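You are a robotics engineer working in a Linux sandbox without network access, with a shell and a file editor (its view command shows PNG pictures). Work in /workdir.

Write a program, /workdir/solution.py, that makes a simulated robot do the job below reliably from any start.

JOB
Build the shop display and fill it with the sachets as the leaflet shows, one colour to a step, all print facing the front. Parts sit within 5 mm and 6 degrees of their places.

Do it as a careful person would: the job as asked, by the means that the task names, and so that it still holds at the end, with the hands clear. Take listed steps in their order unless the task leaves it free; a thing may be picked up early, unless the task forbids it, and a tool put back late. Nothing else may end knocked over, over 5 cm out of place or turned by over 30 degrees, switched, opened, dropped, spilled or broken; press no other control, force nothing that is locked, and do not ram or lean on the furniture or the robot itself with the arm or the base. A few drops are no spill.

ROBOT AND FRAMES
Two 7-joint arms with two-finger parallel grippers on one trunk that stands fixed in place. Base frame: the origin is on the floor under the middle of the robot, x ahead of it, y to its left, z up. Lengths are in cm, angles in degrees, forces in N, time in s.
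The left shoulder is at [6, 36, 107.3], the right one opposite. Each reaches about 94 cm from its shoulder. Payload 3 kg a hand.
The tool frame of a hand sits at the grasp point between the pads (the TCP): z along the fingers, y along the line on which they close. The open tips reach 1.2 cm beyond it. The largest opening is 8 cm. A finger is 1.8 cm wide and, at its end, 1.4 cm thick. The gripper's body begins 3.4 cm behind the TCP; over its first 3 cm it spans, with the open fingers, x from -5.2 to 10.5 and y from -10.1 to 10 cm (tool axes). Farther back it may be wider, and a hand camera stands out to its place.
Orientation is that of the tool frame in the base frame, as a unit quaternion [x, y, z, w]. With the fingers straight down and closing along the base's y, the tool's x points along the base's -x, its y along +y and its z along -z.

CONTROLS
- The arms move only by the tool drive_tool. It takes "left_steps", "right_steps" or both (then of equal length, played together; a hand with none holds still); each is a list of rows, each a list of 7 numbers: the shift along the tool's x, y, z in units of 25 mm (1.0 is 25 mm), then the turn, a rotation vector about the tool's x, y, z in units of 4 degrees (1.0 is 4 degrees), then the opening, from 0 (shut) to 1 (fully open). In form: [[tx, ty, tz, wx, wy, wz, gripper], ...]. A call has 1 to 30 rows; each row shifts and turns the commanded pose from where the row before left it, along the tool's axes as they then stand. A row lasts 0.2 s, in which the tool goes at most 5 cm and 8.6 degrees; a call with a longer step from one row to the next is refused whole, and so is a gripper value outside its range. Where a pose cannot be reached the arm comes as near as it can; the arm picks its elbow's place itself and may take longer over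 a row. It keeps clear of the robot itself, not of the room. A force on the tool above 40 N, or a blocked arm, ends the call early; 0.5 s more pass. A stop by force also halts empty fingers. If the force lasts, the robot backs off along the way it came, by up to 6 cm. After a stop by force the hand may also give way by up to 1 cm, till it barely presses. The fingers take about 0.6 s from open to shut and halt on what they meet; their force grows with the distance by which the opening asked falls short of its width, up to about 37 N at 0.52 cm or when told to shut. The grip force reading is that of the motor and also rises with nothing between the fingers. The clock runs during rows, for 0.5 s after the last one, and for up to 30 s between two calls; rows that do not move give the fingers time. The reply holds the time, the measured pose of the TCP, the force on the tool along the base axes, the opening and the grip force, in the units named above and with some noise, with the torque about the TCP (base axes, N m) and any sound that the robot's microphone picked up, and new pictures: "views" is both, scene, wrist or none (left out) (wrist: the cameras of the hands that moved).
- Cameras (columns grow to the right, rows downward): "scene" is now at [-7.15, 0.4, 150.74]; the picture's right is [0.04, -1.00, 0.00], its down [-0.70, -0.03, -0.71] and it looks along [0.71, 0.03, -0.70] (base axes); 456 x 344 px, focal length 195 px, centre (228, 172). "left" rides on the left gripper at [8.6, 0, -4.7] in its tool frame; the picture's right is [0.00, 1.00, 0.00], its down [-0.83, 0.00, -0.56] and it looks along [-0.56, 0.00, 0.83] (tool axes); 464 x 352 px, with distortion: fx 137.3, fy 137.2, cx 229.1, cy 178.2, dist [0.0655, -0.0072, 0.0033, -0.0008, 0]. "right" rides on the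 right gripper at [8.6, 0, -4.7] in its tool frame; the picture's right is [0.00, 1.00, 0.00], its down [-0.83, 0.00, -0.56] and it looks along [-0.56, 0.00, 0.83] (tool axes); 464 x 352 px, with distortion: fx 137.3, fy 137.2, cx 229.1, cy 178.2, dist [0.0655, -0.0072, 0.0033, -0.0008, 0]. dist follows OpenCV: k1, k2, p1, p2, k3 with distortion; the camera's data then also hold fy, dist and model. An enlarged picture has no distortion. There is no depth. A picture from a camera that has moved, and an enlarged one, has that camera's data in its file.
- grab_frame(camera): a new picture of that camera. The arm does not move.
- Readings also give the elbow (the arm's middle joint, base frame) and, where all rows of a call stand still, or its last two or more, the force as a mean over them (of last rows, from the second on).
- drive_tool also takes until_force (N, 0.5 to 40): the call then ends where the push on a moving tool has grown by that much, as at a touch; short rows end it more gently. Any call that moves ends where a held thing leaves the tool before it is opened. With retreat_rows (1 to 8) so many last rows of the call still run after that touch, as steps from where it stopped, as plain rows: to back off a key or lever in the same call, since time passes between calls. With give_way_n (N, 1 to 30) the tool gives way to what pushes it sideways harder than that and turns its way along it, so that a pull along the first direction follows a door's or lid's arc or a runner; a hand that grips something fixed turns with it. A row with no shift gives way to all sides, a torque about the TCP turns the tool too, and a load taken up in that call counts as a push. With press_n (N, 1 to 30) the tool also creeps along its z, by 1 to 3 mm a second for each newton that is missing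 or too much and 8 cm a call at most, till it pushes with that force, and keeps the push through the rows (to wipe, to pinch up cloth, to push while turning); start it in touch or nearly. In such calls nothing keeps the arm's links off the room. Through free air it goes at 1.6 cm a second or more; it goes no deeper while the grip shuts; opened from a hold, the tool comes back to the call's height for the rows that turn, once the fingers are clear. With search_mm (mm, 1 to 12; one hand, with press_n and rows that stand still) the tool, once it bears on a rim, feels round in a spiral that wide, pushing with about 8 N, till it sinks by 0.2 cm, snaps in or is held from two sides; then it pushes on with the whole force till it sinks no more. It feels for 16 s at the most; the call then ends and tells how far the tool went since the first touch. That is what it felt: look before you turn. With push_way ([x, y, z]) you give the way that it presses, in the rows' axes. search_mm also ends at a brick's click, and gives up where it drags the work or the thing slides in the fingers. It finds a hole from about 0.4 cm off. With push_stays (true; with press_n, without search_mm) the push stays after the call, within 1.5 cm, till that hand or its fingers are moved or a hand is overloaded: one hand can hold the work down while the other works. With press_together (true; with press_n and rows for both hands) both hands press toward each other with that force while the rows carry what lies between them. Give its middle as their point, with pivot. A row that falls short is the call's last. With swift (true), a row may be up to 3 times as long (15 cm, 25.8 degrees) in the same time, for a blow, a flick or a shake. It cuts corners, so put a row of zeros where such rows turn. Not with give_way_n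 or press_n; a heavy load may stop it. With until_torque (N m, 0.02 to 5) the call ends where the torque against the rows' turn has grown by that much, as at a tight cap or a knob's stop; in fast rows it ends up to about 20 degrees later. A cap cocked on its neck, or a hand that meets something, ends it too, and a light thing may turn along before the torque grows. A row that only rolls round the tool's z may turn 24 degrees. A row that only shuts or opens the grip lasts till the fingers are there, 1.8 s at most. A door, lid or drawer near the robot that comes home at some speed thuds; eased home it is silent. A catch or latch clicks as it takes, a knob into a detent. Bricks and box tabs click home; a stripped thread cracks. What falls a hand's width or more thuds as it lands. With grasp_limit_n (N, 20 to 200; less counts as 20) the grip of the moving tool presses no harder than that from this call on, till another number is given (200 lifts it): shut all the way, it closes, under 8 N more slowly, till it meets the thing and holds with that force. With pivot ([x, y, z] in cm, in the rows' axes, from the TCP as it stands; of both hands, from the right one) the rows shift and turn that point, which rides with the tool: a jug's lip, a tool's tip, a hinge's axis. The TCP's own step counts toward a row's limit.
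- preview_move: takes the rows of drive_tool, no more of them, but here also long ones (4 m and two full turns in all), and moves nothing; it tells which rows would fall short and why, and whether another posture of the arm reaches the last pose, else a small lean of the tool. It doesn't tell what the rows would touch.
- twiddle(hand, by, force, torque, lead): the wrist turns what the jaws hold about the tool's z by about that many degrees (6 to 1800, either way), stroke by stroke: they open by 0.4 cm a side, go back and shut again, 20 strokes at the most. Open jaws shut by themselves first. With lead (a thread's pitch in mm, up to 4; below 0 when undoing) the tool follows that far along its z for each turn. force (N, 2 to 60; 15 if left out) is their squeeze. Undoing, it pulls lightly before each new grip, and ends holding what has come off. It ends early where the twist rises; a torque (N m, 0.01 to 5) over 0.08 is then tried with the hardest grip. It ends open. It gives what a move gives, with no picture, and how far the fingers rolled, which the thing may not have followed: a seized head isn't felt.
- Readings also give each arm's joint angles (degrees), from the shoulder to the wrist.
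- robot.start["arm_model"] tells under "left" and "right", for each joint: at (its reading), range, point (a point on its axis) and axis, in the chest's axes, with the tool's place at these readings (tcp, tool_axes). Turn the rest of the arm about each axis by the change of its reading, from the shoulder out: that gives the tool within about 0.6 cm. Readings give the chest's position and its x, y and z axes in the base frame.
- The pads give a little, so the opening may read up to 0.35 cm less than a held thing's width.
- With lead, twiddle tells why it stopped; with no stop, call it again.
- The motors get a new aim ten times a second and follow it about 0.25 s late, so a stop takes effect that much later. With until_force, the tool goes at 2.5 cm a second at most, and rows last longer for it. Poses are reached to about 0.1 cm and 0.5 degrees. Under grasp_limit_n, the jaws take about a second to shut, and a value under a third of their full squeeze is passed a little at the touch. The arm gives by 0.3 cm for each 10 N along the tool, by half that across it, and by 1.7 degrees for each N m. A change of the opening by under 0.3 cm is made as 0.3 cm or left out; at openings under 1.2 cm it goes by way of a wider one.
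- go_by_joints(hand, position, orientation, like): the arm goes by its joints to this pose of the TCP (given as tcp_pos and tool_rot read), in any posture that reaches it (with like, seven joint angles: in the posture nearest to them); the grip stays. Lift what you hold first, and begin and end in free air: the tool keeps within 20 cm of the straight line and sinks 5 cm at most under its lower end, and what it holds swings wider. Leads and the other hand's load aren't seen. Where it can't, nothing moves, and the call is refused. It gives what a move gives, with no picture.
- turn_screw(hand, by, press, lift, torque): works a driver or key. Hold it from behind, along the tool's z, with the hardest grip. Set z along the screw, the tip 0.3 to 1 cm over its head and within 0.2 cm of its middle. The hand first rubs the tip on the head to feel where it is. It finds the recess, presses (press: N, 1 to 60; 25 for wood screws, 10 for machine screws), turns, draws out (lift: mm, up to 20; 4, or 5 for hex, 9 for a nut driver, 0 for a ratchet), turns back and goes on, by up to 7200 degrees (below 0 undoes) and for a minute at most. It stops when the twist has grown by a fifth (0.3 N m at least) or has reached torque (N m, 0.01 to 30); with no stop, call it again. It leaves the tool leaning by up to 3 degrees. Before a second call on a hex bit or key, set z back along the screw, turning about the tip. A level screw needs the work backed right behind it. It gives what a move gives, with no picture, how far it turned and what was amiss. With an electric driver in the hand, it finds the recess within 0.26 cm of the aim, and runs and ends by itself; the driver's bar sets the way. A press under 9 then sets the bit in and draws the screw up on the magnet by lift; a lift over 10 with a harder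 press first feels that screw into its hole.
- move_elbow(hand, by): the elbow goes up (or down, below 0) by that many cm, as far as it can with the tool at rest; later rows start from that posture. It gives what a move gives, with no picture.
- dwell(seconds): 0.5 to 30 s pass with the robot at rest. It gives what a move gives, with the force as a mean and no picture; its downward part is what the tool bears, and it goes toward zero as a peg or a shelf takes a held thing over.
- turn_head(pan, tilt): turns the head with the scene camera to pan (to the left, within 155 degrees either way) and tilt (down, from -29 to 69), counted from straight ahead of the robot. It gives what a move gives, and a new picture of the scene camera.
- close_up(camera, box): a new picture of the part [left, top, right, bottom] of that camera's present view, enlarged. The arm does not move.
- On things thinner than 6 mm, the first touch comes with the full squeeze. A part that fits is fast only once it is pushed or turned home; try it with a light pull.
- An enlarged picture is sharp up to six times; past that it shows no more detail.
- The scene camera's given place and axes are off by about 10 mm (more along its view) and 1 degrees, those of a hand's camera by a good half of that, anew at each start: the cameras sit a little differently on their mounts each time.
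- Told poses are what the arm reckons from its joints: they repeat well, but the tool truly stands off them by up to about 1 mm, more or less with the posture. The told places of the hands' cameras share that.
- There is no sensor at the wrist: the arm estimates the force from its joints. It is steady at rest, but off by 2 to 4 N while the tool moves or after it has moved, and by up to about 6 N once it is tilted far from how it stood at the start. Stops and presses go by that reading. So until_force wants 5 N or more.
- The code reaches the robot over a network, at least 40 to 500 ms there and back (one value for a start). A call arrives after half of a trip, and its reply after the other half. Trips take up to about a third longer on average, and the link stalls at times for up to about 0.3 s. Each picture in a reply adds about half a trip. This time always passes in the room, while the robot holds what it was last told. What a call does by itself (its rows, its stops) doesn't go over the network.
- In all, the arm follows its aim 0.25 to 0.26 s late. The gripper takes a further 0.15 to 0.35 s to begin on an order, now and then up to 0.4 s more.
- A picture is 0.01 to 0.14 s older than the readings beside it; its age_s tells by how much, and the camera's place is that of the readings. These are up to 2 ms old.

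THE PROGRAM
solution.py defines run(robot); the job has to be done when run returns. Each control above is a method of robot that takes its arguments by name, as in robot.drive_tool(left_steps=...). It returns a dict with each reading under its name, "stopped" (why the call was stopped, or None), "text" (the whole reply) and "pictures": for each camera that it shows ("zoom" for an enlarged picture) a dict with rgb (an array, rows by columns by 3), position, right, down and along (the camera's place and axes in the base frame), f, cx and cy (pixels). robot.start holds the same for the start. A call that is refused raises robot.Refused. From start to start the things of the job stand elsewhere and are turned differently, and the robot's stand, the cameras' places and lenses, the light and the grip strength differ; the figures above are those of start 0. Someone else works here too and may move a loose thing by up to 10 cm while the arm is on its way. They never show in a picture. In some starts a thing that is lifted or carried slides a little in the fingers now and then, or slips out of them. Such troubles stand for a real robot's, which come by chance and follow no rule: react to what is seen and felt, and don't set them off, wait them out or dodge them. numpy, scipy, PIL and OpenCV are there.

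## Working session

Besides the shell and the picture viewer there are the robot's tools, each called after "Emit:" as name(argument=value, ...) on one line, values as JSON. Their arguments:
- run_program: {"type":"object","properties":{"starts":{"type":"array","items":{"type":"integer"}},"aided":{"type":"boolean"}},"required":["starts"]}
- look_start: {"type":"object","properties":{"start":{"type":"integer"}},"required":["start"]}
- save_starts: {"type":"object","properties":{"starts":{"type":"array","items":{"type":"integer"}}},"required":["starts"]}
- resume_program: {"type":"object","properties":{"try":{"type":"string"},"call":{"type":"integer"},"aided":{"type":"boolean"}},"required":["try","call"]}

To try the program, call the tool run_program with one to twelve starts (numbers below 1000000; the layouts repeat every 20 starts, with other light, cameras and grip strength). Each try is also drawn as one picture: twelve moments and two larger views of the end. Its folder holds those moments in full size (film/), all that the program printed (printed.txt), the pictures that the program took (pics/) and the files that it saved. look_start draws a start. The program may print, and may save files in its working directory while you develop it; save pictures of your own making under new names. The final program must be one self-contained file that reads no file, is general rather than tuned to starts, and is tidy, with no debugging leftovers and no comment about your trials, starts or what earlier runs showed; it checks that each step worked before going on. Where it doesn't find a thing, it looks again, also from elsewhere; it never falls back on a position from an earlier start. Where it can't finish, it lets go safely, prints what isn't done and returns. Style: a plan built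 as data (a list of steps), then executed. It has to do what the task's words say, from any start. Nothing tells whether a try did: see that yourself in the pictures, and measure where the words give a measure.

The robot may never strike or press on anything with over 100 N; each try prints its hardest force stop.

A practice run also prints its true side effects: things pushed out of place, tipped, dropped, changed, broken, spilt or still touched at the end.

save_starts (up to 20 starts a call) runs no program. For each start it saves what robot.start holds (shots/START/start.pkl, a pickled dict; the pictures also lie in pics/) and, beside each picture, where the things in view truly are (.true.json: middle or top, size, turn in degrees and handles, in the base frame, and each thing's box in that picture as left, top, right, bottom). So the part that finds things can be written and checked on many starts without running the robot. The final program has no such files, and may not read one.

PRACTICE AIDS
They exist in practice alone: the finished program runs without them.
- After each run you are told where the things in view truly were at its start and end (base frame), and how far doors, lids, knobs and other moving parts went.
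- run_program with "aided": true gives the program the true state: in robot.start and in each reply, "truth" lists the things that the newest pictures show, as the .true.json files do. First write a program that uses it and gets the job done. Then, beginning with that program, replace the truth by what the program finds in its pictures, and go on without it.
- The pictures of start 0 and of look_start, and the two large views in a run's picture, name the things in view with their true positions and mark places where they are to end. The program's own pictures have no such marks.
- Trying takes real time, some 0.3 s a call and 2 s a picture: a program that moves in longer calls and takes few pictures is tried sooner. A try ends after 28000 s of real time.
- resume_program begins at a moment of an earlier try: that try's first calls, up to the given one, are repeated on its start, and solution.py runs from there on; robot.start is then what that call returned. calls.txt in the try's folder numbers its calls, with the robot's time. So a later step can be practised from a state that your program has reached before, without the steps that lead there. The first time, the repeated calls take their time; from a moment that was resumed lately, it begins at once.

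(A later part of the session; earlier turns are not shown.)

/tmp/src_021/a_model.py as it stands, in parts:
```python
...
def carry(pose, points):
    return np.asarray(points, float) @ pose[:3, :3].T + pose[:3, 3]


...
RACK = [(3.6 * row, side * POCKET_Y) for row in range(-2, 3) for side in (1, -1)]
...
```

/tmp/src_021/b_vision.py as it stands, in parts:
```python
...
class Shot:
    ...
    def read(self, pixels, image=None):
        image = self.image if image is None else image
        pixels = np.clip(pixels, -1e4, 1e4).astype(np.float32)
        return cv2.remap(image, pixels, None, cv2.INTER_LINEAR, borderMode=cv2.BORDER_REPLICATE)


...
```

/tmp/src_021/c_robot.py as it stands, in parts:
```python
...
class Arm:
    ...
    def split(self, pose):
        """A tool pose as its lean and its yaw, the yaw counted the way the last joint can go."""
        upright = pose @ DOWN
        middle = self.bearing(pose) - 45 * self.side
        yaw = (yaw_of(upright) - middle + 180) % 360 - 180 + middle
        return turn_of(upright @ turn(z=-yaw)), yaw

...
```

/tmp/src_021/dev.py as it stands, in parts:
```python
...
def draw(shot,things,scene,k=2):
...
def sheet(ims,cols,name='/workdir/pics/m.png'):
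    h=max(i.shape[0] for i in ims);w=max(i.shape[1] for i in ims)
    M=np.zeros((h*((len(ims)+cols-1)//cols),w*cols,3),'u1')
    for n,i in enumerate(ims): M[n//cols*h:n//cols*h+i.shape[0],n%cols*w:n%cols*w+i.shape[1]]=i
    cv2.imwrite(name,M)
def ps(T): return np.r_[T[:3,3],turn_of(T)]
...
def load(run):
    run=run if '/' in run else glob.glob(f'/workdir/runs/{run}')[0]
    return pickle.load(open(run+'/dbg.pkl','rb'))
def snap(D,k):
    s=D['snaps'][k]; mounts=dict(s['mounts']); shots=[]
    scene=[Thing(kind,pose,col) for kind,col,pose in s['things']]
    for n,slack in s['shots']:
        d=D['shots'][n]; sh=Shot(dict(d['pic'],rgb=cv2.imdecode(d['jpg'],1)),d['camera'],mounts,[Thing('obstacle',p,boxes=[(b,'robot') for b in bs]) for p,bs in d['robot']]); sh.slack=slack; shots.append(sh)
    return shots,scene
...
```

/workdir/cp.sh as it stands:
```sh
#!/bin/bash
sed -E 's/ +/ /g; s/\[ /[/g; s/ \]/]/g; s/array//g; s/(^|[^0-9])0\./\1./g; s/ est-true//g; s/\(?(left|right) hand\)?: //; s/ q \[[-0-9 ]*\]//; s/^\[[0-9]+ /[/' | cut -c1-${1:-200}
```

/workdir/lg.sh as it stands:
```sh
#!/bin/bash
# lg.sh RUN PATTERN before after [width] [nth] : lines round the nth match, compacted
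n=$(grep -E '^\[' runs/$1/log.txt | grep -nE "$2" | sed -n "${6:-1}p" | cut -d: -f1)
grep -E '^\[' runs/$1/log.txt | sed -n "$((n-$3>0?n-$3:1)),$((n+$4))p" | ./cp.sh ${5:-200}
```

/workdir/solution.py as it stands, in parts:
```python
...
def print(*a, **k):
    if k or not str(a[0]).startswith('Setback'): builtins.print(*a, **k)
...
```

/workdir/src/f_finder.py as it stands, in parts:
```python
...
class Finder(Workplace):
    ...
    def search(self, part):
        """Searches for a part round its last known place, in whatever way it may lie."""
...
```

View /workdir/pics/m.png

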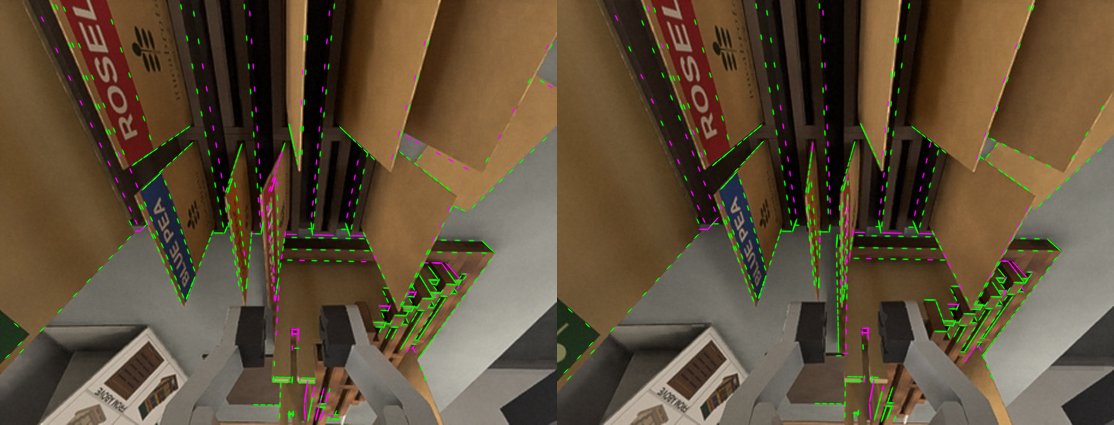

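```bash
cd /workdir && ./lg.sh 024_start6 "passed its limit" 4 16 130 1 | grep -vE "preview|watch"; grep -l "passed its limit" runs/0*/log.txt; OMP_NUM_THREADS=1 python3 - <<'EOF'
exec(open('/workdir/src/dev.py').read())
D=load('024_start7')
for k in (13,21,24,62,76,92):
    s=D['snaps'][k]; R=s['things'][1][2]
    print(k,s['tag'],' '.join(f"{c[0]}{carry(inverse(R)@P,(0,0,10))[0]-x:+.1f}" for (kd,c,P),(x,y) in zip([t for t in s['things'] if t[0]=='sachet'],RACK) if P is not None and abs(carry(inverse(R)@P,(0,0,10))[0]-x)<3), [t['name'][:3]+str(t['tilt']) for t in s['truth'] if 'sachet' in t['name']])
D=load('024_start6')
for k in (14,15,16): s=D['snaps'][k]; print(s['tag'],[ps(t[2])[[0,1,5]] for t in s['things'][:3]])
EOF
```

```text
[c66 s15] mv l [64.6 11.83 78.63] err [-.05 -.03 .01] .2 F [.4 -.1 2.2] w 8.01
[c67 s15] follow base [.99] [.05 -.03 . . . -.11] <base [-.01 -.01 .] yaw -89.0 tilt 0>
[c68 s15] mv l [65.65 11.83 74.73] err [-. -.11 .6] .2 F [-.2 1.3 .] w 8.01 STOP row 15 touch
[c69 s15] mv l [49.13 11.68 75.33] err [16.4 .15 -.1] .4 F [.2 1.1 -.1] w 8.01 STOP row 8 the force on the tool passed its limit a
[c70 s15] mv l [65.03 11.83 78.23] err [-.03 . -.02] .0 F [-.7 .7 -1.8] w 8.01 EXTRA {'stops so far': '1, the hardest at 40 N'}
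[c72 s15] mv l [42.12 11.7 99.25] err [-.06 -.07 -.01] .3 F [.1 1.6 .2] w 8.01 EXTRA {'stops so far': '1, the hardest at 40 N'}
[c73 s15] follow base [.06, .07, .09] [.31 -3.54 . . . .23] <base [-21.99 -.09 .] yaw -89.0 tilt 0>
[c75 s16] mv l [52. 62. 104.] err [.01 -.03 -.01] .1 F [.6 .5 -.4] w 8.01 EXTRA {'stops so far': '1, the hardest at 40 N'}
[c78 s16] mv l [64.43 14.75 99.25] err [-.06 -.03 -.04] .3 F [1.5 .1 1.] w 8.01 EXTRA {'stops so far': '1, the hardest at 40 N'}
[c79 s16] follow base [.99] [-.02 -.04 . . . .07] <base [.02 .02 .] yaw -89.0 tilt 0>
[c81 s17] mv l [64.61 11.82 78.63] err [.02 -.03 .02] .2 F [-.4 2.2 .1] w 8.01 EXTRA {'stops so far': '1, the hardest at 40 N'}
[c82 s17] follow base [.99] [-.03 .02 . . . .03] <base [-. -.02 .] yaw -89.0 tilt 0>
[c83 s17] mv l [65.58 11.83 74.73] err [.04 -.02 .57] .2 F [-.2 1.6 .1] w 8.01 STOP row 14 touch EXTRA {'stops so far': '1, the ha
[c84 s17] mv l [49.15 11.75 75.3] err [.29 .1 -.09] .7 F [6.6 .8 11.6] w 7.98 EXTRA {'stops so far': '1, the hardest at 40 N'}
[c85 s17] mv l [43.66 11.73 75.3] err [.05 .12 -.07] .5 F [3.9 .1 9.8] w 7.98 EXTRA {'stops so far': '1, the hardest at 40 N'}
[c86 s17] mv l [43.21 11.85 78.23] err [-.12 .05 -.4] .5 F [.8 -.2 -1.9] w 8.01 EXTRA {'stops so far': '1, the hardest at 40 N'}
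runs/012_start9/log.txt
runs/016_start14/log.txt
runs/016_start3/log.txt
runs/017_start8/log.txt
runs/019_start23/log.txt
runs/019_start29/log.txt
runs/024_start6/log.txt
13 step y-0.5 o-0.5 g-0.5 b-0.5 r-0.4 y-0.4 o-0.4 g-0.4 b-0.4 r-0.4 ['mor3', 'mor3', 'ros3', 'ros3', 'lem3', 'lem3', 'blu3', 'blu3']
21 look y-0.5 o-0.5 g-0.5 b-0.4 r-0.3 y-0.6 o-0.4 g-0.5 b-0.5 r-0.4 ['mor3', 'mor3', 'ros3', 'ros3', 'lem3', 'lem3', 'blu3', 'blu3']
24 look y+0.1 o-0.5 g-0.9 b-0.5 r-0.2 y-0.4 o-0.7 g-0.5 b-0.5 r-0.4 ['mor3', 'mor6', 'ros3', 'ros6', 'lem0', 'lem3', 'blu3', 'blu3']
62 look y+0.1 o-0.5 g-0.9 b-0.5 r-0.2 y-0.4 o-0.7 g-0.5 b-0.5 r-0.4 ['mor3', 'mor6', 'ros3', 'ros6', 'lem0', 'lem3', 'blu3', 'blu3']
76 look y-0.1 o-0.7 b-0.6 r+0.7 y-0.6 o-0.9 b-0.5 r-0.5 ['mor90', 'mor2', 'ros3', 'ros6', 'lem0', 'lem3', 'blu4', 'blu3']
92 look y-0.1 o-0.7 b-0.7 r+1.0 y-0.6 o-1.0 b-0.5 r-0.5 ['mor90', 'mor2', 'ros4', 'ros6', 'lem0', 'lem4', 'blu4', 'blu4']
locate [array([75.49, 12.09,  1.46]), array([ 69.  , -11.77,  -0.17]), array([75.25, 41.58, -6.98])]
locate [array([53.51, 12.01,  1.35]), array([ 69.  , -11.77,  -0.17]), array([75.25, 41.58, -6.98])]
locate [array([75.5 , 12.08,  1.51]), array([ 69.  , -11.77,  -0.17]), array([75.25, 41.58, -6.98])]
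```

```bash
cd /workdir && for f in runs/02*/log.txt; do awk '/STEP/{p=/tag/} p&&/inhand/' $f | sed -E 's/ +/ /g; s/\[ /[/' | awk '{printf "%s %s %s; ", $5,$7,$9}'; done; echo; ./lg.sh 024_start16 "white tag slipped" 5 0 150 1 | grep -v preview; ./lg.sh 024_start5 "white tag slipped" 7 0 150 1 | grep -v preview;  ./lg.sh 024_start16 "black tag slipped" 16 0 120 1 | grep -E "mv l|inspect"; ./lg.sh 024_start7 "rail slipped" 4 0 150 1 | grep -v preview
```

```text
[0.01 0.04 -0.05; [-0.17 0.06 0.69; [0. 0.04 -0.26; [-0.03 -1.26 2.09; [0.04 0. -0.1; [-0.07 0. 0.22; [0.1 0. -0.38; [0.03 0.02 -0.11; [0.1 -1. -1.29; [-0.13 0.06 0.51; [-0.02 0.06 0.06; [0.01 0.11 0.; [0.05 0.11 -0.2; [-0.07 0.08 0.3; [0.07 -0.03 -0.21; [-0.09 0.01 0.36; [-0.07 -0.02 0.23; [0.04 0.04 -0.13; [-0.04 0.02 0.07; [0.05 0.04 -0.17; 
[c862 s130] look white tag True .83 15.92 
[c863 s131] mv l [66.41 31.9 80.4] err [.04 .02 .07] .5 F [.1 -.7 1.1] w 8.01
[c864 s131] mv l [66.43 31.86 75.9] err [.01 -.02 .08] .1 F [.6 -.5 .3] w 8.01
[c865 s131] mv l [66.43 31.86 75.9] err [.01 -.01 .11] .1 F [.5 . .1] w 6.96
[c866 s131] mv l [66.43 31.86 79.1] err [.1 -.02 .06] .2 F [.6 .3 -1.4] w 4.53 STOP row 7 the held thing left the tool
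[c866 s131] TROUBLE the white tag slipped out of the fingers
[c617 s109] look white tag True .97 16.87 
[c618 s110] mv l [43.3 42.42 79.59] err [.03 -.05 .03] .3 F [.2 .2 1.7] w 7.75
[c619 s110] mv l [44.88 42.32 75.37] err [. -.04 .04] .3 F [.1 -.5 1.6] w 7.75
[c620 s110] mv l [44.88 42.32 75.37] err [.03 -.03 .04] .1 F [1.2 .2 1.6] w 6.94
[c621 s110] mv l [44.88 42.32 77.87] err [.04 -.04 .04] .1 F [-.2 1.2 -.1] w 6.94
[c623 s110] mv l [50. 14. 96.] err [-5.12 28.35 -10.03] 33.8 F [-.4 .9 .9] w .0 STOP row 4 the held thing left the tool
[c623 s110] TROUBLE the white tag slipped out of the fingers
[c814 s122] mv l [49.79 15.62 75.33] err [-.01 .01 .] .2 F [-1.1 -.3 .3] w 7.77
[c815 s122] mv l [49.79 15.62 75.33] err [-.02 .01 .] .2 F [-1. -.3 .2] w 6.96
[c816 s122] mv l [49.79 15.62 77.83] err [-.01 -.01 .07] .2 F [.5 -.4 -2.5] w 6.96
[c818 s122] mv l [50. 14. 96.] err [.05 .02 .07] .2 F [-.1 -.1 -.2] w 6.96
[c822 s122] inspect black tag [39.79 23.44 19.79 19.79] .89 [.02 -. 3.38 -. 159.53 -.] 
[c824 s123] mv l [50. 14. 96.] err [.08 . .03] .2 F [.6 -.9 -1.1] w 6.96
[c826 s123] inspect black tag [52.39 44.49 27.73 27.73] .43 [-.29 . 5.13 -. 148.53 -.] 
[c830 s124] mv l [53.41 3.59 93.78] err [-.06 .05 .02] .4 F [.3 -1.2 -.8] w 4.95 STOP row 30 the held thing left the too
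[c218 s36] mv l [80.57 15.49 79.8] err [-.01 .04 -.02] .4 F [.2 -1.9 .2] w 3.77
[c219 s36] mv l [80.57 15.49 75.3] err [.06 .08 .01] .4 F [.5 -2.1 2.4] w 3.77
[c220 s36] mv l [80.57 15.49 75.3] err [.06 .08 .01] .6 F [-.1 -1.6 3.1] w 2.18
[c221 s36] mv l [80.57 15.49 77.8] err [.05 .06 -.23] .5 F [1.7 -.5 1.2] w .0 STOP row 5 the held thing left the tool
[c221 s36] TROUBLE the rail slipped out of the fingers
```

```bash
cd /workdir && python3 - <<'EOF'
import re,glob,collections
tot=collections.Counter()
for f in sorted(glob.glob('runs/01[789]*/log.txt')+glob.glob('runs/02*/log.txt')):
    step='';first=True;ev=[]
    for l in open(f):
        if 'STEP' in l: step=l.split()[-1] if 'rail' not in l else 'rail'; n=l.split()[4]; first=True
        m=re.search(r'inhand \[([^\]]*)\]',l)
        if m and first:
            first=False; v=[float(x) for x in m[1].split()]; tot[step]+=1
            if abs(v[2])>.4: ev.append(f'{step}#{n}:{v[2]}')
        if 'slipped' in l: ev.append(f'{step}#{n}:OUT')
    if ev: print(f.split('/')[1],*ev)
print(tot)
EOF
```

```text
017_start1 sachet#14:0.65 sachet#16:0.75
017_start13 side#7:0.56
017_start14 rail#9:0.73 rail#10:0.56
017_start18 rail#9:-0.45
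017_start8 side#7:0.51 sachet#14:1.11
018_start18 side#7:-0.41
020_start43 tag#28:-1.26
020_start49 rail#12:OUT
020_start56 header#25:-1.8
021_start42 side#8:-1.24 tag#32:-1.0
024_start11 side#8:OUT
024_start16 rail#10:-0.42 tag#32:OUT tag#33:OUT
024_start5 tag#33:OUT
024_start7 rail#10:OUT rail#11:OUT rail#13:OUT
Counter({'sachet': 204, 'rail': 109, 'side': 51, 'tag': 23, 'header': 18})
```

```bash
cd /workdir && grep -E "search header" runs/024_start16/log.txt | ./cp.sh 120; grep -B4 -m1 "search header" runs/024_start16/log.txt | grep follow | ./cp.sh 100; OMP_NUM_THREADS=1 python3 - <<'EOF'
exec(open('/workdir/src/dev.py').read())
D=load('024_start16'); ims=[]
for k,n in((104,-1),(104,-5),(107,-1),(107,-5)):
    shots,scene=snap(D,k); ims.append(draw(shots[n],[scene[D['snaps'][k]['part']]],scene,1))
sheet(ims,2)
EOF
```

```text
[c615 s104] search header -57.07 .24 [65.66 -23.22 72.78 122.84 -2.57 131.15] 
[c636 s105] search header -57.29 .23 [65.62 -23.24 73.03 -125.32 3.05 -128.65] 
[c657 s106] search header .0 .0 [76.03 -11.13 88.12 -.08 -.25 -1.78] 
[c680 s107] search header 380.91 .92 [73.17 -4.06 83.27 -92.46 -2.29 -18.33] 
[c615 s104] follow base [.87] [-.06 .16 . . . -.18] <base [.06 -.11 .] yaw -92.0 tilt 0>
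[c615 s104] follow rack [.83] [-.09 .17 . . . -.02] 
```

```bash
cd /workdir; wc -l src/*.py; cat src/a_model.py
```

```text
   215 src/a_model.py
   297 src/b_vision.py
    91 src/b_where.py
   230 src/c_robot.py
    94 src/d_grips.py
    73 src/dev.py
   139 src/e_bench.py
   250 src/f_finder.py
   513 src/g_builder.py
    41 src/h_plan.py
    67 src/z_debug.py
  2010 total
"""Builds the stepped shop display from its leaflet and fills it with the sachets.

Every thing is modelled as a few coloured boxes. The model is fitted to the edges in the
pictures before each grip, before each insertion and after each release.
Lengths are in cm, angles in degrees, poses are 4 x 4 matrices in the robot's base frame.
"""
import itertools

import cv2
import numpy as np
from numpy.linalg import inv as inverse
from scipy.ndimage import gaussian_filter1d, maximum_filter1d
from scipy.optimize import linear_sum_assignment
from scipy.spatial import KDTree
from scipy.spatial.transform import Rotation

# ---------------------------------------------------------------------------- poses


def shift(x=0.0, y=0.0, z=0.0):
    pose = np.eye(4)
    pose[:3, 3] = x, y, z
    return pose


def turn(x=0.0, y=0.0, z=0.0):
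    """A turn given as a rotation vector in degrees."""
    pose = np.eye(4)
    pose[:3, :3] = cv2.Rodrigues(np.radians([x, y, z]))[0]
    return pose


def carry(pose, points):
    return np.asarray(points, float) @ pose[:3, :3].T + pose[:3, 3]


def turn_of(pose):
    return Rotation.from_matrix(pose[:3, :3]).as_rotvec(degrees=True)


def yaw_of(pose):
    return np.degrees(np.arctan2(pose[1, 0] - pose[0, 1], pose[0, 0] + pose[1, 1]))


def gap(a, b, point=(0, 0, 0)):
    """Distance (at a point of the frame) and angle between two poses."""
    return (np.linalg.norm(carry(a, point) - carry(b, point)),
            np.linalg.norm(turn_of(inverse(a) @ b)))


def unit(vectors):
    return vectors / (np.linalg.norm(vectors, axis=-1, keepdims=True) + 1e-9)


def frame_at(point, y_axis, z_axis):
    pose = shift(*point)
    pose[:3, :3] = np.c_[np.cross(y_axis, z_axis), y_axis, z_axis]
    return pose


def leaning(angle):
    """A plate leaning toward the front in its slot."""
    return shift(z=1) @ turn(y=-angle) @ shift(z=-1)


# ---------------------------------------------------------------------------- the kit

TABLE = 72.0
FLOOR = 0.6  # a tray's top and the bottom of every slot, over the table
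COLOURS = {
    "table": (135, 138, 133), "wood": (124, 88, 61), "tray": (68, 54, 45), "slot": (40, 27, 18),
    "ply": (162, 135, 91), "kraft": (203, 158, 98), "banner": (48, 105, 66),
    "green": (60, 150, 65), "red": (210, 48, 60), "yellow": (245, 215, 50),
    "blue": (48, 88, 195), "orange": (255, 135, 40), "white": (250, 250, 245),
    "black": (58, 60, 68), "pad": (12, 12, 12), "robot": (140, 140, 140),
}
CARRIERS = ("base", "rack", "tray")
STEPS = [(-5.87 + 3.0 * k, 2.0 + 1.6 * k) for k in range(5)]  # notch in the display: x, height
SIDE_X, SIDE_Y = 1.5, 9.8
POCKET_Y = 4.7
TAG_X, TAG_Y = -10.1, 5.0
HEADER_X, HEADER_Z = 9.0, 7.4
TONGUE = 2.0  # the header's foot hangs this far under its shoulders, between the sides
RACK = [(3.6 * row, side * POCKET_Y) for row in range(-2, 3) for side in (1, -1)]
RACK_SIDES = [(1.3, -13.6), (1.3, -18.0)]
RACK_HEADER = (15.3, -1.3)
TRAY_TAGS = [(-12.17, 5.5), (-12.17, -5.5)]
STEP_COLOURS = ("green", "red", "yellow", "blue", "orange")  # from the front, as on the leaflet
MOUTHS = {  # how far over its place a part meets each rim that it has to pass
    "side": (1.4,), "rail": (1.8,), "sachet": (2.2,), "header": (5.4, 3.4, 2.0), "tag": (1.4,),
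}
FLAT = np.array([1, 1, 0, 0, 0, 2.5])  # the play of a thing that slides on the table
SEATED = {  # the play of a part in its slot
    "side": (0.06, 0.02, 0.02, 1.5, 0.05, 0.1), "rail": (0.04, 0.1, 0.03, 0.1, 0.8, 0.15),
    "sachet": (0.03, 0.08, 0.02, 0.1, 2.5, 0.2), "header": (0.03, 0.15, 0.02, 0.05, 1.5, 0.1),
    "tag": (0.04, 0.07, 0.02, 0.1, 2.0, 0.2),
}


def box(x, y, z, colour):
    """A box from three ranges; a single number stands for a range of plus and minus that."""
    ranges = [(-r, r) if np.isscalar(r) else sorted(r) for r in (x, y, z)]
    return np.array(ranges, float).T, colour


def around(middle, half=0.0005):
    """A range; by default only as thick as a print."""
    return middle - half, middle + half


def side_boxes():
    outline = []
    for x, height in STEPS:
        x -= SIDE_X
        outline += [(x - 0.54, height + 1.8), (x + 0.54, height), (x + 1.47, height + 1.8)]
    x = HEADER_X - SIDE_X
    outline += [(x - 0.25, 12.8), (x + 0.25, HEADER_Z + TONGUE), (9.0, 12.8)]
    starts = [-9.0] + [end for end, _ in outline]
    return [box((start, end), 0.3, (0, top), "ply") for start, (end, top) in zip(starts, outline)]


def boxes_of(kind, colour):
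    """The boxes of a thing; its frame is at the middle of its foot, with the front toward -x."""
    both = (1, -1)
    if kind == "base":
        return ([box(11.75, 11.8, (0, 2), "wood")]
                + [box(around(SIDE_X, 9.08), around(s * SIDE_Y, 0.4), around(2), "slot") for s in both]
                + [box(around(TAG_X, 0.27), around(s * TAG_Y, 3.58), around(2), "slot") for s in both])
    if kind == "rack":
        return ([box((-9.08, 19.75), (-19.7, 10.1), (0, FLOOR), "tray")]
                + [box(around(x, 1.08), 9.35, (FLOOR, 2.6), "tray") for x, _ in RACK[::2]]
                + [box(around(x, 9.45), around(y, 0.9), (FLOOR, 2.0), "tray") for x, y in RACK_SIDES]
                + [box(around(RACK_HEADER[0], 0.8), around(RACK_HEADER[1], 10.6), (FLOOR, 2.6), "tray")])
    if kind == "tray":
        return ([box(14.5, 12.5, (0, FLOOR), "tray")]
                + [box(around(x, 0.7), around(y, 3.97), (FLOOR, 1.8), "tray") for x, y in TRAY_TAGS])
    if kind == "side":
        return side_boxes()
    if kind == "rail":
        return ([box(1.1, 9.4, (0, 2.8), "wood"), box(0.49, 10.7, (0, 2.8), "wood")]
                + [box(0.27, around(s * POCKET_Y, 4.22), around(2.8), "slot") for s in both])
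    if kind == "sachet":
        return [box(0.05, 4.1, (0, 10.42), "kraft"), box(around(-0.05), 4.1, (7.82, 10.14), colour)]
    if kind == "header":
        return [box(0.2, 9.38, (0, TONGUE), "kraft"), box(0.2, 10.7, (TONGUE, 18), "kraft"),
                box(around(-0.2), 10.25, (12.5, 17.5), "banner")]
    return [box(0.2, 3.5, (0, 4.2), colour)]


class Thing:
    """A rigid thing made of boxes, with sample points along the edges of these."""

    def __init__(self, kind, pose=None, colour=None, boxes=None):
        self.kind, self.pose = kind, pose
        self.dress(colour, boxes)

    def dress(self, colour, boxes=None):
        boxes = boxes or boxes_of(self.kind, colour)
        self.colour = colour
        self.boxes = np.array([limits for limits, _ in boxes])
        self.colours = np.array([COLOURS[name] for _, name in boxes], float)
        self.low, self.high = self.boxes[:, 0].min(0), self.boxes[:, 1].max(0)
        self.middle = (self.low + self.high) / 2
        self.radius = np.linalg.norm(self.high - self.low) / 2
        self.corners = np.array([c for limits in self.boxes for c in itertools.product(*limits.T)])
        if self.kind != "obstacle":
            self.points, self.axes = self.edge_samples()

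    def edge_samples(self):
        samples = []
        for limits, axis in itertools.product(self.boxes, range(3)):
            size = limits[1] - limits[0]
            if size[axis] < 0.35:
                continue
            count = int(np.clip(3.2 * np.sqrt(size[axis]), 2, 16))
            places = [limits[:, k] if size[k] > 0.02 else [limits[:, k].mean()] for k in range(3)]
            places[axis] = limits[0, axis] + size[axis] * (np.arange(count) + 0.75) / (count + 0.5)
            samples += [(*point, axis) for point in itertools.product(*places)]
        samples = np.unique(np.round(samples, 3), axis=0)
        return samples[:, :3], samples[:, 3].astype(int)

    @property
    def centre(self):
        return carry(self.pose, self.middle)

    def flips(self):
        """The half turns about its middle that leave a part's outline as it is, after no turn at all."""
        turns = [(0, 0, 0)] + ([] if self.kind == "side" else list(180 * np.eye(3)))
        return [shift(*self.middle) @ turn(*each) @ shift(*-self.middle) for each in turns]

    def __str__(self):
        return f"{self.colour} {self.kind}" if self.colour else self.kind


def outline(*things):
    return np.concatenate([carry(t.pose, list(itertools.product(*zip(t.low, t.high)))) for t in things])


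def clearance(a, b):
    """How far apart two things are at least; below 0 they overlap."""
    apart = np.linalg.norm(a.centre - b.centre) - a.radius - b.radius
    if apart > 3:
        return apart
    first, second = a.pose[:3, :3].T, b.pose[:3, :3].T
    crossed = np.cross(first[:, None], second[None]).reshape(9, 3)
    axes = np.r_[first, second, unit(crossed[np.linalg.norm(crossed, axis=1) > 0.01])]
    middles = [carry(t.pose, t.boxes.mean(1)) @ axes.T for t in (a, b)]
    halves = [(t.boxes[:, 1] - t.boxes[:, 0]) / 2 @ np.abs(axes @ t.pose[:3, :3]).T for t in (a, b)]
    return (np.abs(middles[0][:, None] - middles[1]) - halves[0][:, None] - halves[1]).max(2).min()


def room(thing, others):
    """The least clearance of a thing from the table and from other things."""
    over_table = carry(thing.pose, thing.corners)[:, 2].min() - TABLE
    return min([over_table] + [clearance(thing, o) for o in others if o is not thing and o.pose is not None])
```

```bash
cd /workdir; cat src/c_robot.py src/d_grips.py
```

```text
# ---------------------------------------------------------------------------- the robot

DOWN = turn(y=180)  # fingers down, closing along y, the camera on the near side
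OPEN = 8.0
TIP = 1.25


class Trouble(Exception):
    """A step did not work out and has to be tried anew."""


class Lost(Trouble):
    """A part is no longer where it was thought to be."""

    def __init__(self, part, how):
        super().__init__(f"the {part} {how}")
        self.part = part


def hand_boxes(opening, margin=0.0):
    half = opening / 2
    boxes = [box(2.3, 10.1, (-5.5, -3.4), "robot"), box(3.15, 10.4, (-12.0, -5.5), "robot"),
             box((-5.2, -2.5), 2.6, (-10.5, -4.8), "robot"), box((3.0, 7.5), 0.8, (-10.5, -6.2), "robot"),
             box((7.2, 10.8), 1.6, (-7.5, -3.8), "robot"), box(5.0, 5.0, (-27.0, -10.5), "robot")]
    for side in (1, -1):
        boxes += [box(0.9, (side * half, side * (half + 1.45)), (-0.9, TIP), "robot"),
                  box(1.0, (side * (half + 0.6), side * (half + 2.0)), (-2.1, -0.9), "robot"),
                  box(1.05, (side * (half + 0.6), side * (half + 2.6)), (-3.4, -2.1), "robot")]
    return [(limits + [[-margin], [margin]], colour) for limits, colour in boxes]


def hand_at(pose, opening, margin=0.0):
    """The hand as a thing; with a margin, as what it may hide from a camera."""
    return Thing("obstacle", pose, boxes=hand_boxes(opening, margin))


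def fingertips(pose, opening):
    """The sharp edges of the rubber pads, as the hand's own camera sees them."""
    half = opening / 2
    tips = Thing("fingertips", pose, boxes=[
        box(0.86, (side * (half + inner), side * (half + outer)), (back, 1.06), colour) for side in (1, -1)
        for inner, outer, back, colour in ((0.25, 1.0, -0.5, "pad"), (1.0, 1.4, -1.5, "robot"))])
    keep = (np.abs(np.abs(tips.points[:, 1]) - half - 0.7) < 0.35) & (tips.points[:, 2] > -0.55)
    tips.points, tips.axes = np.repeat(tips.points[keep], 3, axis=0), np.repeat(tips.axes[keep], 3)
    return tips


def limb(start, end, radius):
    along = unit(end - start)
    pose = frame_at(start, unit(np.cross(along, (0.01, 0.02, 1))), along)
    return Thing("obstacle", pose, boxes=[box(radius, radius, (-radius, np.linalg.norm(end - start)), "robot")])


def lean_of(pose):
    """The angle of a tool's fingers from straight down."""
    return np.degrees(np.arccos(np.clip(-pose[2, 2], -1, 1)))


class Arm:
    """One arm: its readings, its commanded pose, and moves given as poses in the base frame."""

    def __init__(self, robot, name):
        self.robot, self.name = robot, name
        self.side = 1 if name == "left" else -1
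        start = robot.start
        self.shoulder = np.add(start["chest position"], start["arm_model"][name]["point"][0])
        self.held = self.in_hand = None
        self.read(start)
        self.aim, self.opening = self.pose, OPEN
        picture = start["pictures"][name]
        self.camera = inverse(self.pose) @ Shot(picture, name, {}, []).told

    def read(self, reply):
        pose = shift(*reply[f"{self.name}_tcp_pos"])
        pose[:3, :3] = Rotation.from_quat(reply[f"{self.name}_tool_rot"]).as_matrix()
        self.stands_at(pose)
        self.width = reply[f"{self.name}_width"]
        self.force = np.array(reply[f"{self.name}_wrist_force"])
        self.joints = np.array(reply[f"{self.name}_joint angles"])
        self.elbow = np.array(reply[f"{self.name}_elbow"])

    def stands_at(self, pose):
        self.pose = pose
        if self.held:
            self.held.pose = pose @ self.in_hand

    def outline(self):
        wrist = carry(self.pose, (0, 0, -20.7))
        return [hand_at(self.pose, self.width, 0.25), limb(self.shoulder, self.elbow, 8), limb(self.elbow, wrist, 8)]

    def bearing(self, pose):
        x, y, _ = carry(pose, (0, 0, -20.7)) - self.shoulder
        return np.degrees(np.arctan2(y, x))

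    def split(self, pose):
        """A tool pose as its lean and its yaw, the yaw counted the way the last joint can go."""
        upright = pose @ DOWN
        middle = self.bearing(pose) - 45 * self.side
        yaw = (yaw_of(upright) - middle + 180) % 360 - 180 + middle
        return turn_of(upright @ turn(z=-yaw)), yaw

    def stretch(self, pose):
        """The distance from the shoulder to the wrist that a tool pose takes; 71.9 is the most."""
        x, y, z = carry(inverse(pose), self.shoulder)
        return np.hypot(np.hypot(x, y) - 8.8, z + 20.7)

    def strain(self, pose):
        """How near a tool pose is to the limits of the arm; from 1 on it is taken as out of reach."""
        bearing, lean = self.bearing(pose), lean_of(pose)
        twist = abs(self.split(pose)[1] - bearing + 45 * self.side)
        inward = -(turn(z=-bearing) @ pose)[0, 2]
        return max(abs(self.stretch(pose) - 47.5) / 23, (twist + 0.5 * lean) / 155, lean / 105, inward / 0.85)

    def drawn_in(self, pose, stretch=68.0):
        """The nearest pose with the same orientation that the arm reaches with ease."""
        while self.stretch(pose) > stretch:
            pose = shift(*carry(turn(z=self.bearing(pose)), (-0.5, 0, 0))) @ pose
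        while self.stretch(pose) < 24:
            pose = shift(0.5) @ pose
        return pose

    def viewing(self, target, yaw, slant, distance, lean=0.0):
        """The tool pose at which the hand's camera sees a point from a distance, slanting from straight above."""
        eye = carry(shift(*target) @ turn(z=yaw) @ turn(y=-slant), (0, 0, distance))
        tool = turn(z=yaw) @ turn(y=-lean) @ DOWN
        return shift(*eye - (tool @ self.camera)[:3, 3]) @ tool

    def between(self, start, end, step, angle=8.0):
        """Poses from start (left out) to end, at most a step and an angle apart."""
        (lean0, yaw0), (lean1, yaw1) = self.split(start), self.split(end)
        way = end[:3, 3] - start[:3, 3]
        turning = abs(yaw1 - yaw0) + np.linalg.norm(lean1 - lean0)
        count = int(np.ceil(max(np.linalg.norm(way) / step, turning / angle, 1)))
        return [shift(*start[:3, 3] + part * way) @ turn(*lean0 + part * (lean1 - lean0))
                @ turn(z=yaw0 + part * (yaw1 - yaw0)) @ DOWN for part in np.arange(1, count + 1) / count]

    def path(self, poses, step, angle=8.0):
        return [pose for start, end in zip([self.aim] + poses, poses) for pose in self.between(start, end, step, angle)]

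    def rows(self, poses):
        moves = [inverse(start) @ end for start, end in zip([self.aim] + poses, poses)]
        return [[*map(float, move[:3, 3] / 2.5), *map(float, turn_of(move) / 4), float(self.opening / OPEN)]
                for move in moves]

    def can_follow(self, poses):
        reply = self.robot.preview_move(**{f"{self.name}_steps": self.rows(self.path(poses, 20, 30))[:30]})
        dlog("preview", {k: v for k, v in reply.items() if k not in ("text", "truth", "pictures", "stopped")})  #D
        return not reply.get(f"{self.name} hand would fall short")

    def move(self, *poses, step=3.0, angle=8.0, **options):
        """Drives through poses in straight lines. Returns whether nothing stopped the tool."""
        path = self.path(list(poses), step, angle)
        for first in range(0, len(path), 30):
            part = path[first:first + 30]
            reply = self.robot.drive_tool(**{f"{self.name}_steps": self.rows(part)}, **options)
            self.read(reply)
            dmove(self, part[-1], reply, options)  #D
            ended = reply["stopped"] or any("out of reach" in key for key in reply)
            self.aim = self.pose if ended else part[-1]
            if self.held and (self.width < 0.1 or "left the tool" in (reply["stopped"] or "")):
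                part, self.held = self.held, None
                raise Lost(part, "slipped out of the fingers")
            if ended:
                return not reply["stopped"]
        return True

    def glide(self, *poses, step=3.0):
        """Moves through free air, and makes sure that the tool has arrived."""
        for _ in range(3):
            if not self.move(*poses, poses[-1], step=step):
                raise Trouble(f"the {self.name} hand met something on its way")
            distance, angle = gap(self.pose, self.aim)
            if distance < 0.25 and angle < 1.0:
                self.aim = shift(*0.3 * (self.pose[:3, 3] - self.aim[:3, 3])) @ self.aim
                return
            self.aim, poses = self.pose, poses[-1:]
            if distance > 2:
                break
        if distance > 0.6 or angle > 2.5:
            raise Trouble(f"the {self.name} hand does not reach its place")

    def set_opening(self, opening, **options):
        self.opening = opening
        self.move(self.aim, self.aim, **options)

    def wound_up(self):
        """Whether the elbow has strayed far from its place over the line from shoulder to wrist."""
        return abs(self.joints[0] + self.side * self.bearing(self.pose)) > 70 or abs(self.joints[2]) > 65

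    def swing_to(self, pose):
        """Goes to a pose in free air by the joints, and ends with the elbow up."""
        facing = -self.side * self.bearing(pose)
        self.read(self.robot.go_by_joints(hand=self.name, position=pose[:3, 3].tolist(), like=[facing, 0, 0, 125, 0, 55, facing],
                                          orientation=Rotation.from_matrix(pose[:3, :3]).as_quat().tolist()))
        self.aim = self.pose
        dlog("unwound", self.name, self.joints)  #D


class Cameras:
    """Takes enlarged pictures of given places, and keeps what is known of the cameras' mounts."""

    def __init__(self, robot, arms):
        self.robot, self.arms = robot, arms
        self.mounts = {name: np.eye(4) for name in ("scene", "left", "right")}
        self.lenses = dict(robot.start["pictures"])

    def turn_head(self, pan, tilt):
        self.lenses["scene"] = self.robot.turn_head(pan=pan, tilt=tilt)["pictures"]["scene"]

    def shoot(self, camera, points, margin=2.0):
        """A picture that holds the points with a margin round them, as far as the camera sees them."""
        lens, arm = self.lenses[camera], self.arms.get(camera)
        pose = arm.pose @ arm.camera if arm else Shot(lens, camera, self.mounts, []).pose
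        points = (np.reshape(points, (-1, 1, 3)) + margin * np.r_[np.eye(3), -np.eye(3)]).reshape(-1, 3)
        local = carry(inverse(pose), points)
        local = np.c_[np.clip(local[:, :2] / np.maximum(local[:, 2:], 0.5), (-1.4, -1.1), (1.4, 1.1)), np.ones(len(local))]
        matrix = np.array([[lens["f"], 0, lens["cx"]], [0, lens.get("fy", lens["f"]), lens["cy"]], [0, 0, 1]])
        pixels = cv2.projectPoints(local, np.zeros(3), np.zeros(3), matrix, np.array(lens.get("dist", np.zeros(5))))[0][:, 0]
        full = np.array(lens["rgb"].shape[1::-1])
        half = full * np.clip((np.ptp(pixels, axis=0) / full).max(), 1 / 6, 0.8) / 2
        middle = np.clip((pixels.min(0) + pixels.max(0)) / 2, half, full - half)
        picture = self.robot.close_up(camera=camera, box=[int(v) for v in np.r_[middle - half, middle + half]])
        shot = Shot(picture["pictures"]["zoom"], camera, self.mounts, [])
        if arm:
            arm.stands_at(shot.told @ inverse(arm.camera))
        shot.robot_parts = [part for each in self.arms.values() for part in each.outline()]
        dshot(shot, picture)  #D
        return shot


# ---------------------------------------------------------------------------- grips

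THICKNESS = {"side": 0.6, "sachet": 0.3, "header": 0.4, "tag": 0.4}
IN_HAND = np.array([0.25, 0, 0.25, 0, 2.5, 0])  # the play of a part between the pads
SACHET_GRIP = shift(z=10.0) @ turn(z=90) @ DOWN


class Pinch:
    """A way to close the fingers on a part; the frame is in the part's, in the middle of what the pads cover."""

    def __init__(self, frame, depth, width, cost):
        self.frame, self.depth, self.width, self.cost = frame, depth, width, cost
        self.tool = self.skewed(0)

    def skewed(self, skew):
        """The tool's pose where the fingers meet a plate askew, to square it as they shut."""
        return self.frame @ turn(x=skew) @ shift(z=self.depth / 2 * np.cos(np.radians(skew)) - TIP)

    def span(self, skew):
        return self.depth * abs(np.sin(np.radians(skew))) + self.width / np.cos(np.radians(skew))


class Grip:
    """A planned grip: the tool's poses on the way in, and the part's pose in the hand afterward."""

    def __init__(self, arm, way_in, opening, widths, in_hand, way_out=None):
        self.arm, self.way_in, self.opening = arm, way_in, opening
        self.widths, self.in_hand, self.way_out = widths, in_hand, way_out


def rim_of(part):
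    """Where fingers may reach round a part: a point, the way in, the closing axis and the width there."""
    x, y, z = np.eye(3)
    both = (1, -1)
    if part.kind == "rail":
        places = list(itertools.product(np.arange(-7.5, 7.6, 1.5), both))
        return ([((0, along, 1.4 + 1.4 * s), -s * z, x, 2.2) for along, s in places]
                + [((1.1 * s, along, 1.4), -s * x, z, 2.8) for along, s in places]
                + [((0, 9.4 * s, 1.4), -s * y, axis, width) for s in both for axis, width in ((x, 2.2), (z, 2.8))])
    if part.kind == "side":
        teeth = [(notch - SIDE_X - 1.0, floor + 1.8) for notch, floor in STEPS]
        return ([((along, 0, 0), z, y, 0.6) for along in range(-8, 9, 2)]
                + [((9, 0, up), -x, y, 0.6) for up in range(1, 12, 2)]
                + [((-9, 0, 1.2), x, y, 0.6), ((7.5, 0, 12.8), -z, y, 0.6)]
                + [((along - 0.5, 0, top - 0.9), -z, y, 0.6) for along, top in teeth[1:]]
                + [((along, 0.3 * s, top / 2), -s * y, z, top) for along, top in teeth[:3] for s in both])
    (_, half, height), width = part.high, THICKNESS[part.kind]
    across, ups = np.linspace(1 - half, half - 1, 2 * int(half / 2) + 1), np.linspace(1, height - 1, int(height / 2) + 1)
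    rim = ([((0, along, height * (1 + s) / 2), -s * z, x, width) for along in across for s in both]
           + [((0, half * s, up), -s * y, x, width) for up in ups for s in both])
    if part.kind == "tag":
        rim += [((0.2 * s, along, 2.1), -s * x, z, 4.2) for along in (-2, 2) for s in both]
        rim += [((0, 0, 4.2), -z, y, 7.0)]
    return rim


def pinches_of(part):
    """All the ways to pinch a part, the steadiest first."""
    pinches = []
    for point, inward, axis, width in rim_of(part):
        extent = abs((part.high - part.low) @ inward)
        for depth, slant, sign in itertools.product((2.0, 1.35, 0.9) if extent > 2 else (extent - 0.1,),
                                                    (0, 20, -20, 40, -40, 60, -60) if extent > 2 else (0,), (1, -1)):
            frame = frame_at(point + depth / 2 * inward, sign * axis, inward) @ turn(y=slant)
            lever = np.linalg.norm(np.cross(frame[:3, 3] - part.middle, frame[:3, 2]))
            pinches.append(Pinch(frame, depth, width, lever / 10 + abs(slant) / 80 + (2 - depth) ** 2 / 2))
    return sorted(pinches, key=lambda pinch: pinch.cost)


def hands_apart(first, first_width, second, second_width):
    """Whether two hands can hold a part at once, and each of them come and go."""
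    return all(clearance(hand_at(first @ shift(z=-a), min(first_width + 2, OPEN)),
                         hand_at(second @ shift(z=-b), min(second_width + 2, OPEN))) > 0.7
               for a, b in ((0, 0), (4, 0), (0, 4)))


def by_corner(kind, along, down, raised, first=0.0, second=0.0):
    """A part's pose from where its first lower corner is, how much higher the second, and how far each is across."""
    half = {"side": 9.0, "rail": 9.4, "sachet": 4.1, "header": 9.4, "tag": 3.5}[kind]
    frame = turn(z=90) if kind == "side" else np.eye(4)
    per_cm = np.degrees(1 / (2 * half))
    return (frame @ shift(first, along - half, -down) @ turn(z=(first - second) * per_cm)
            @ turn(x=raised * per_cm) @ shift(0, half) @ inverse(frame))


def way_into_slot(kind, wiggle):
    """Poses of a part, from its goal, that lead into the slot: one corner, then the other, each feeling to and fro."""
    feel, back = [wiggle, -wiggle] if wiggle else [], -0.1 - wiggle / 2
    way = ([(0.25, -0.3, 0.7), (0.25, 0.15, 0.7)] + [(0.25, 0.2, 0.7, each) for each in feel]
           + [(0.25, 0.4, 0.7), (back, 0.4, 0.7), (back, 0.45, 0.3)] + [(back, 0.45, 0.2, 0, each) for each in feel]
           + [(-0.1, 0.45, 0), (0, 0.7, 0)])
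    return [shift(z=mouth) @ by_corner(kind, *each) for mouth in MOUTHS[kind] for each in way]
```

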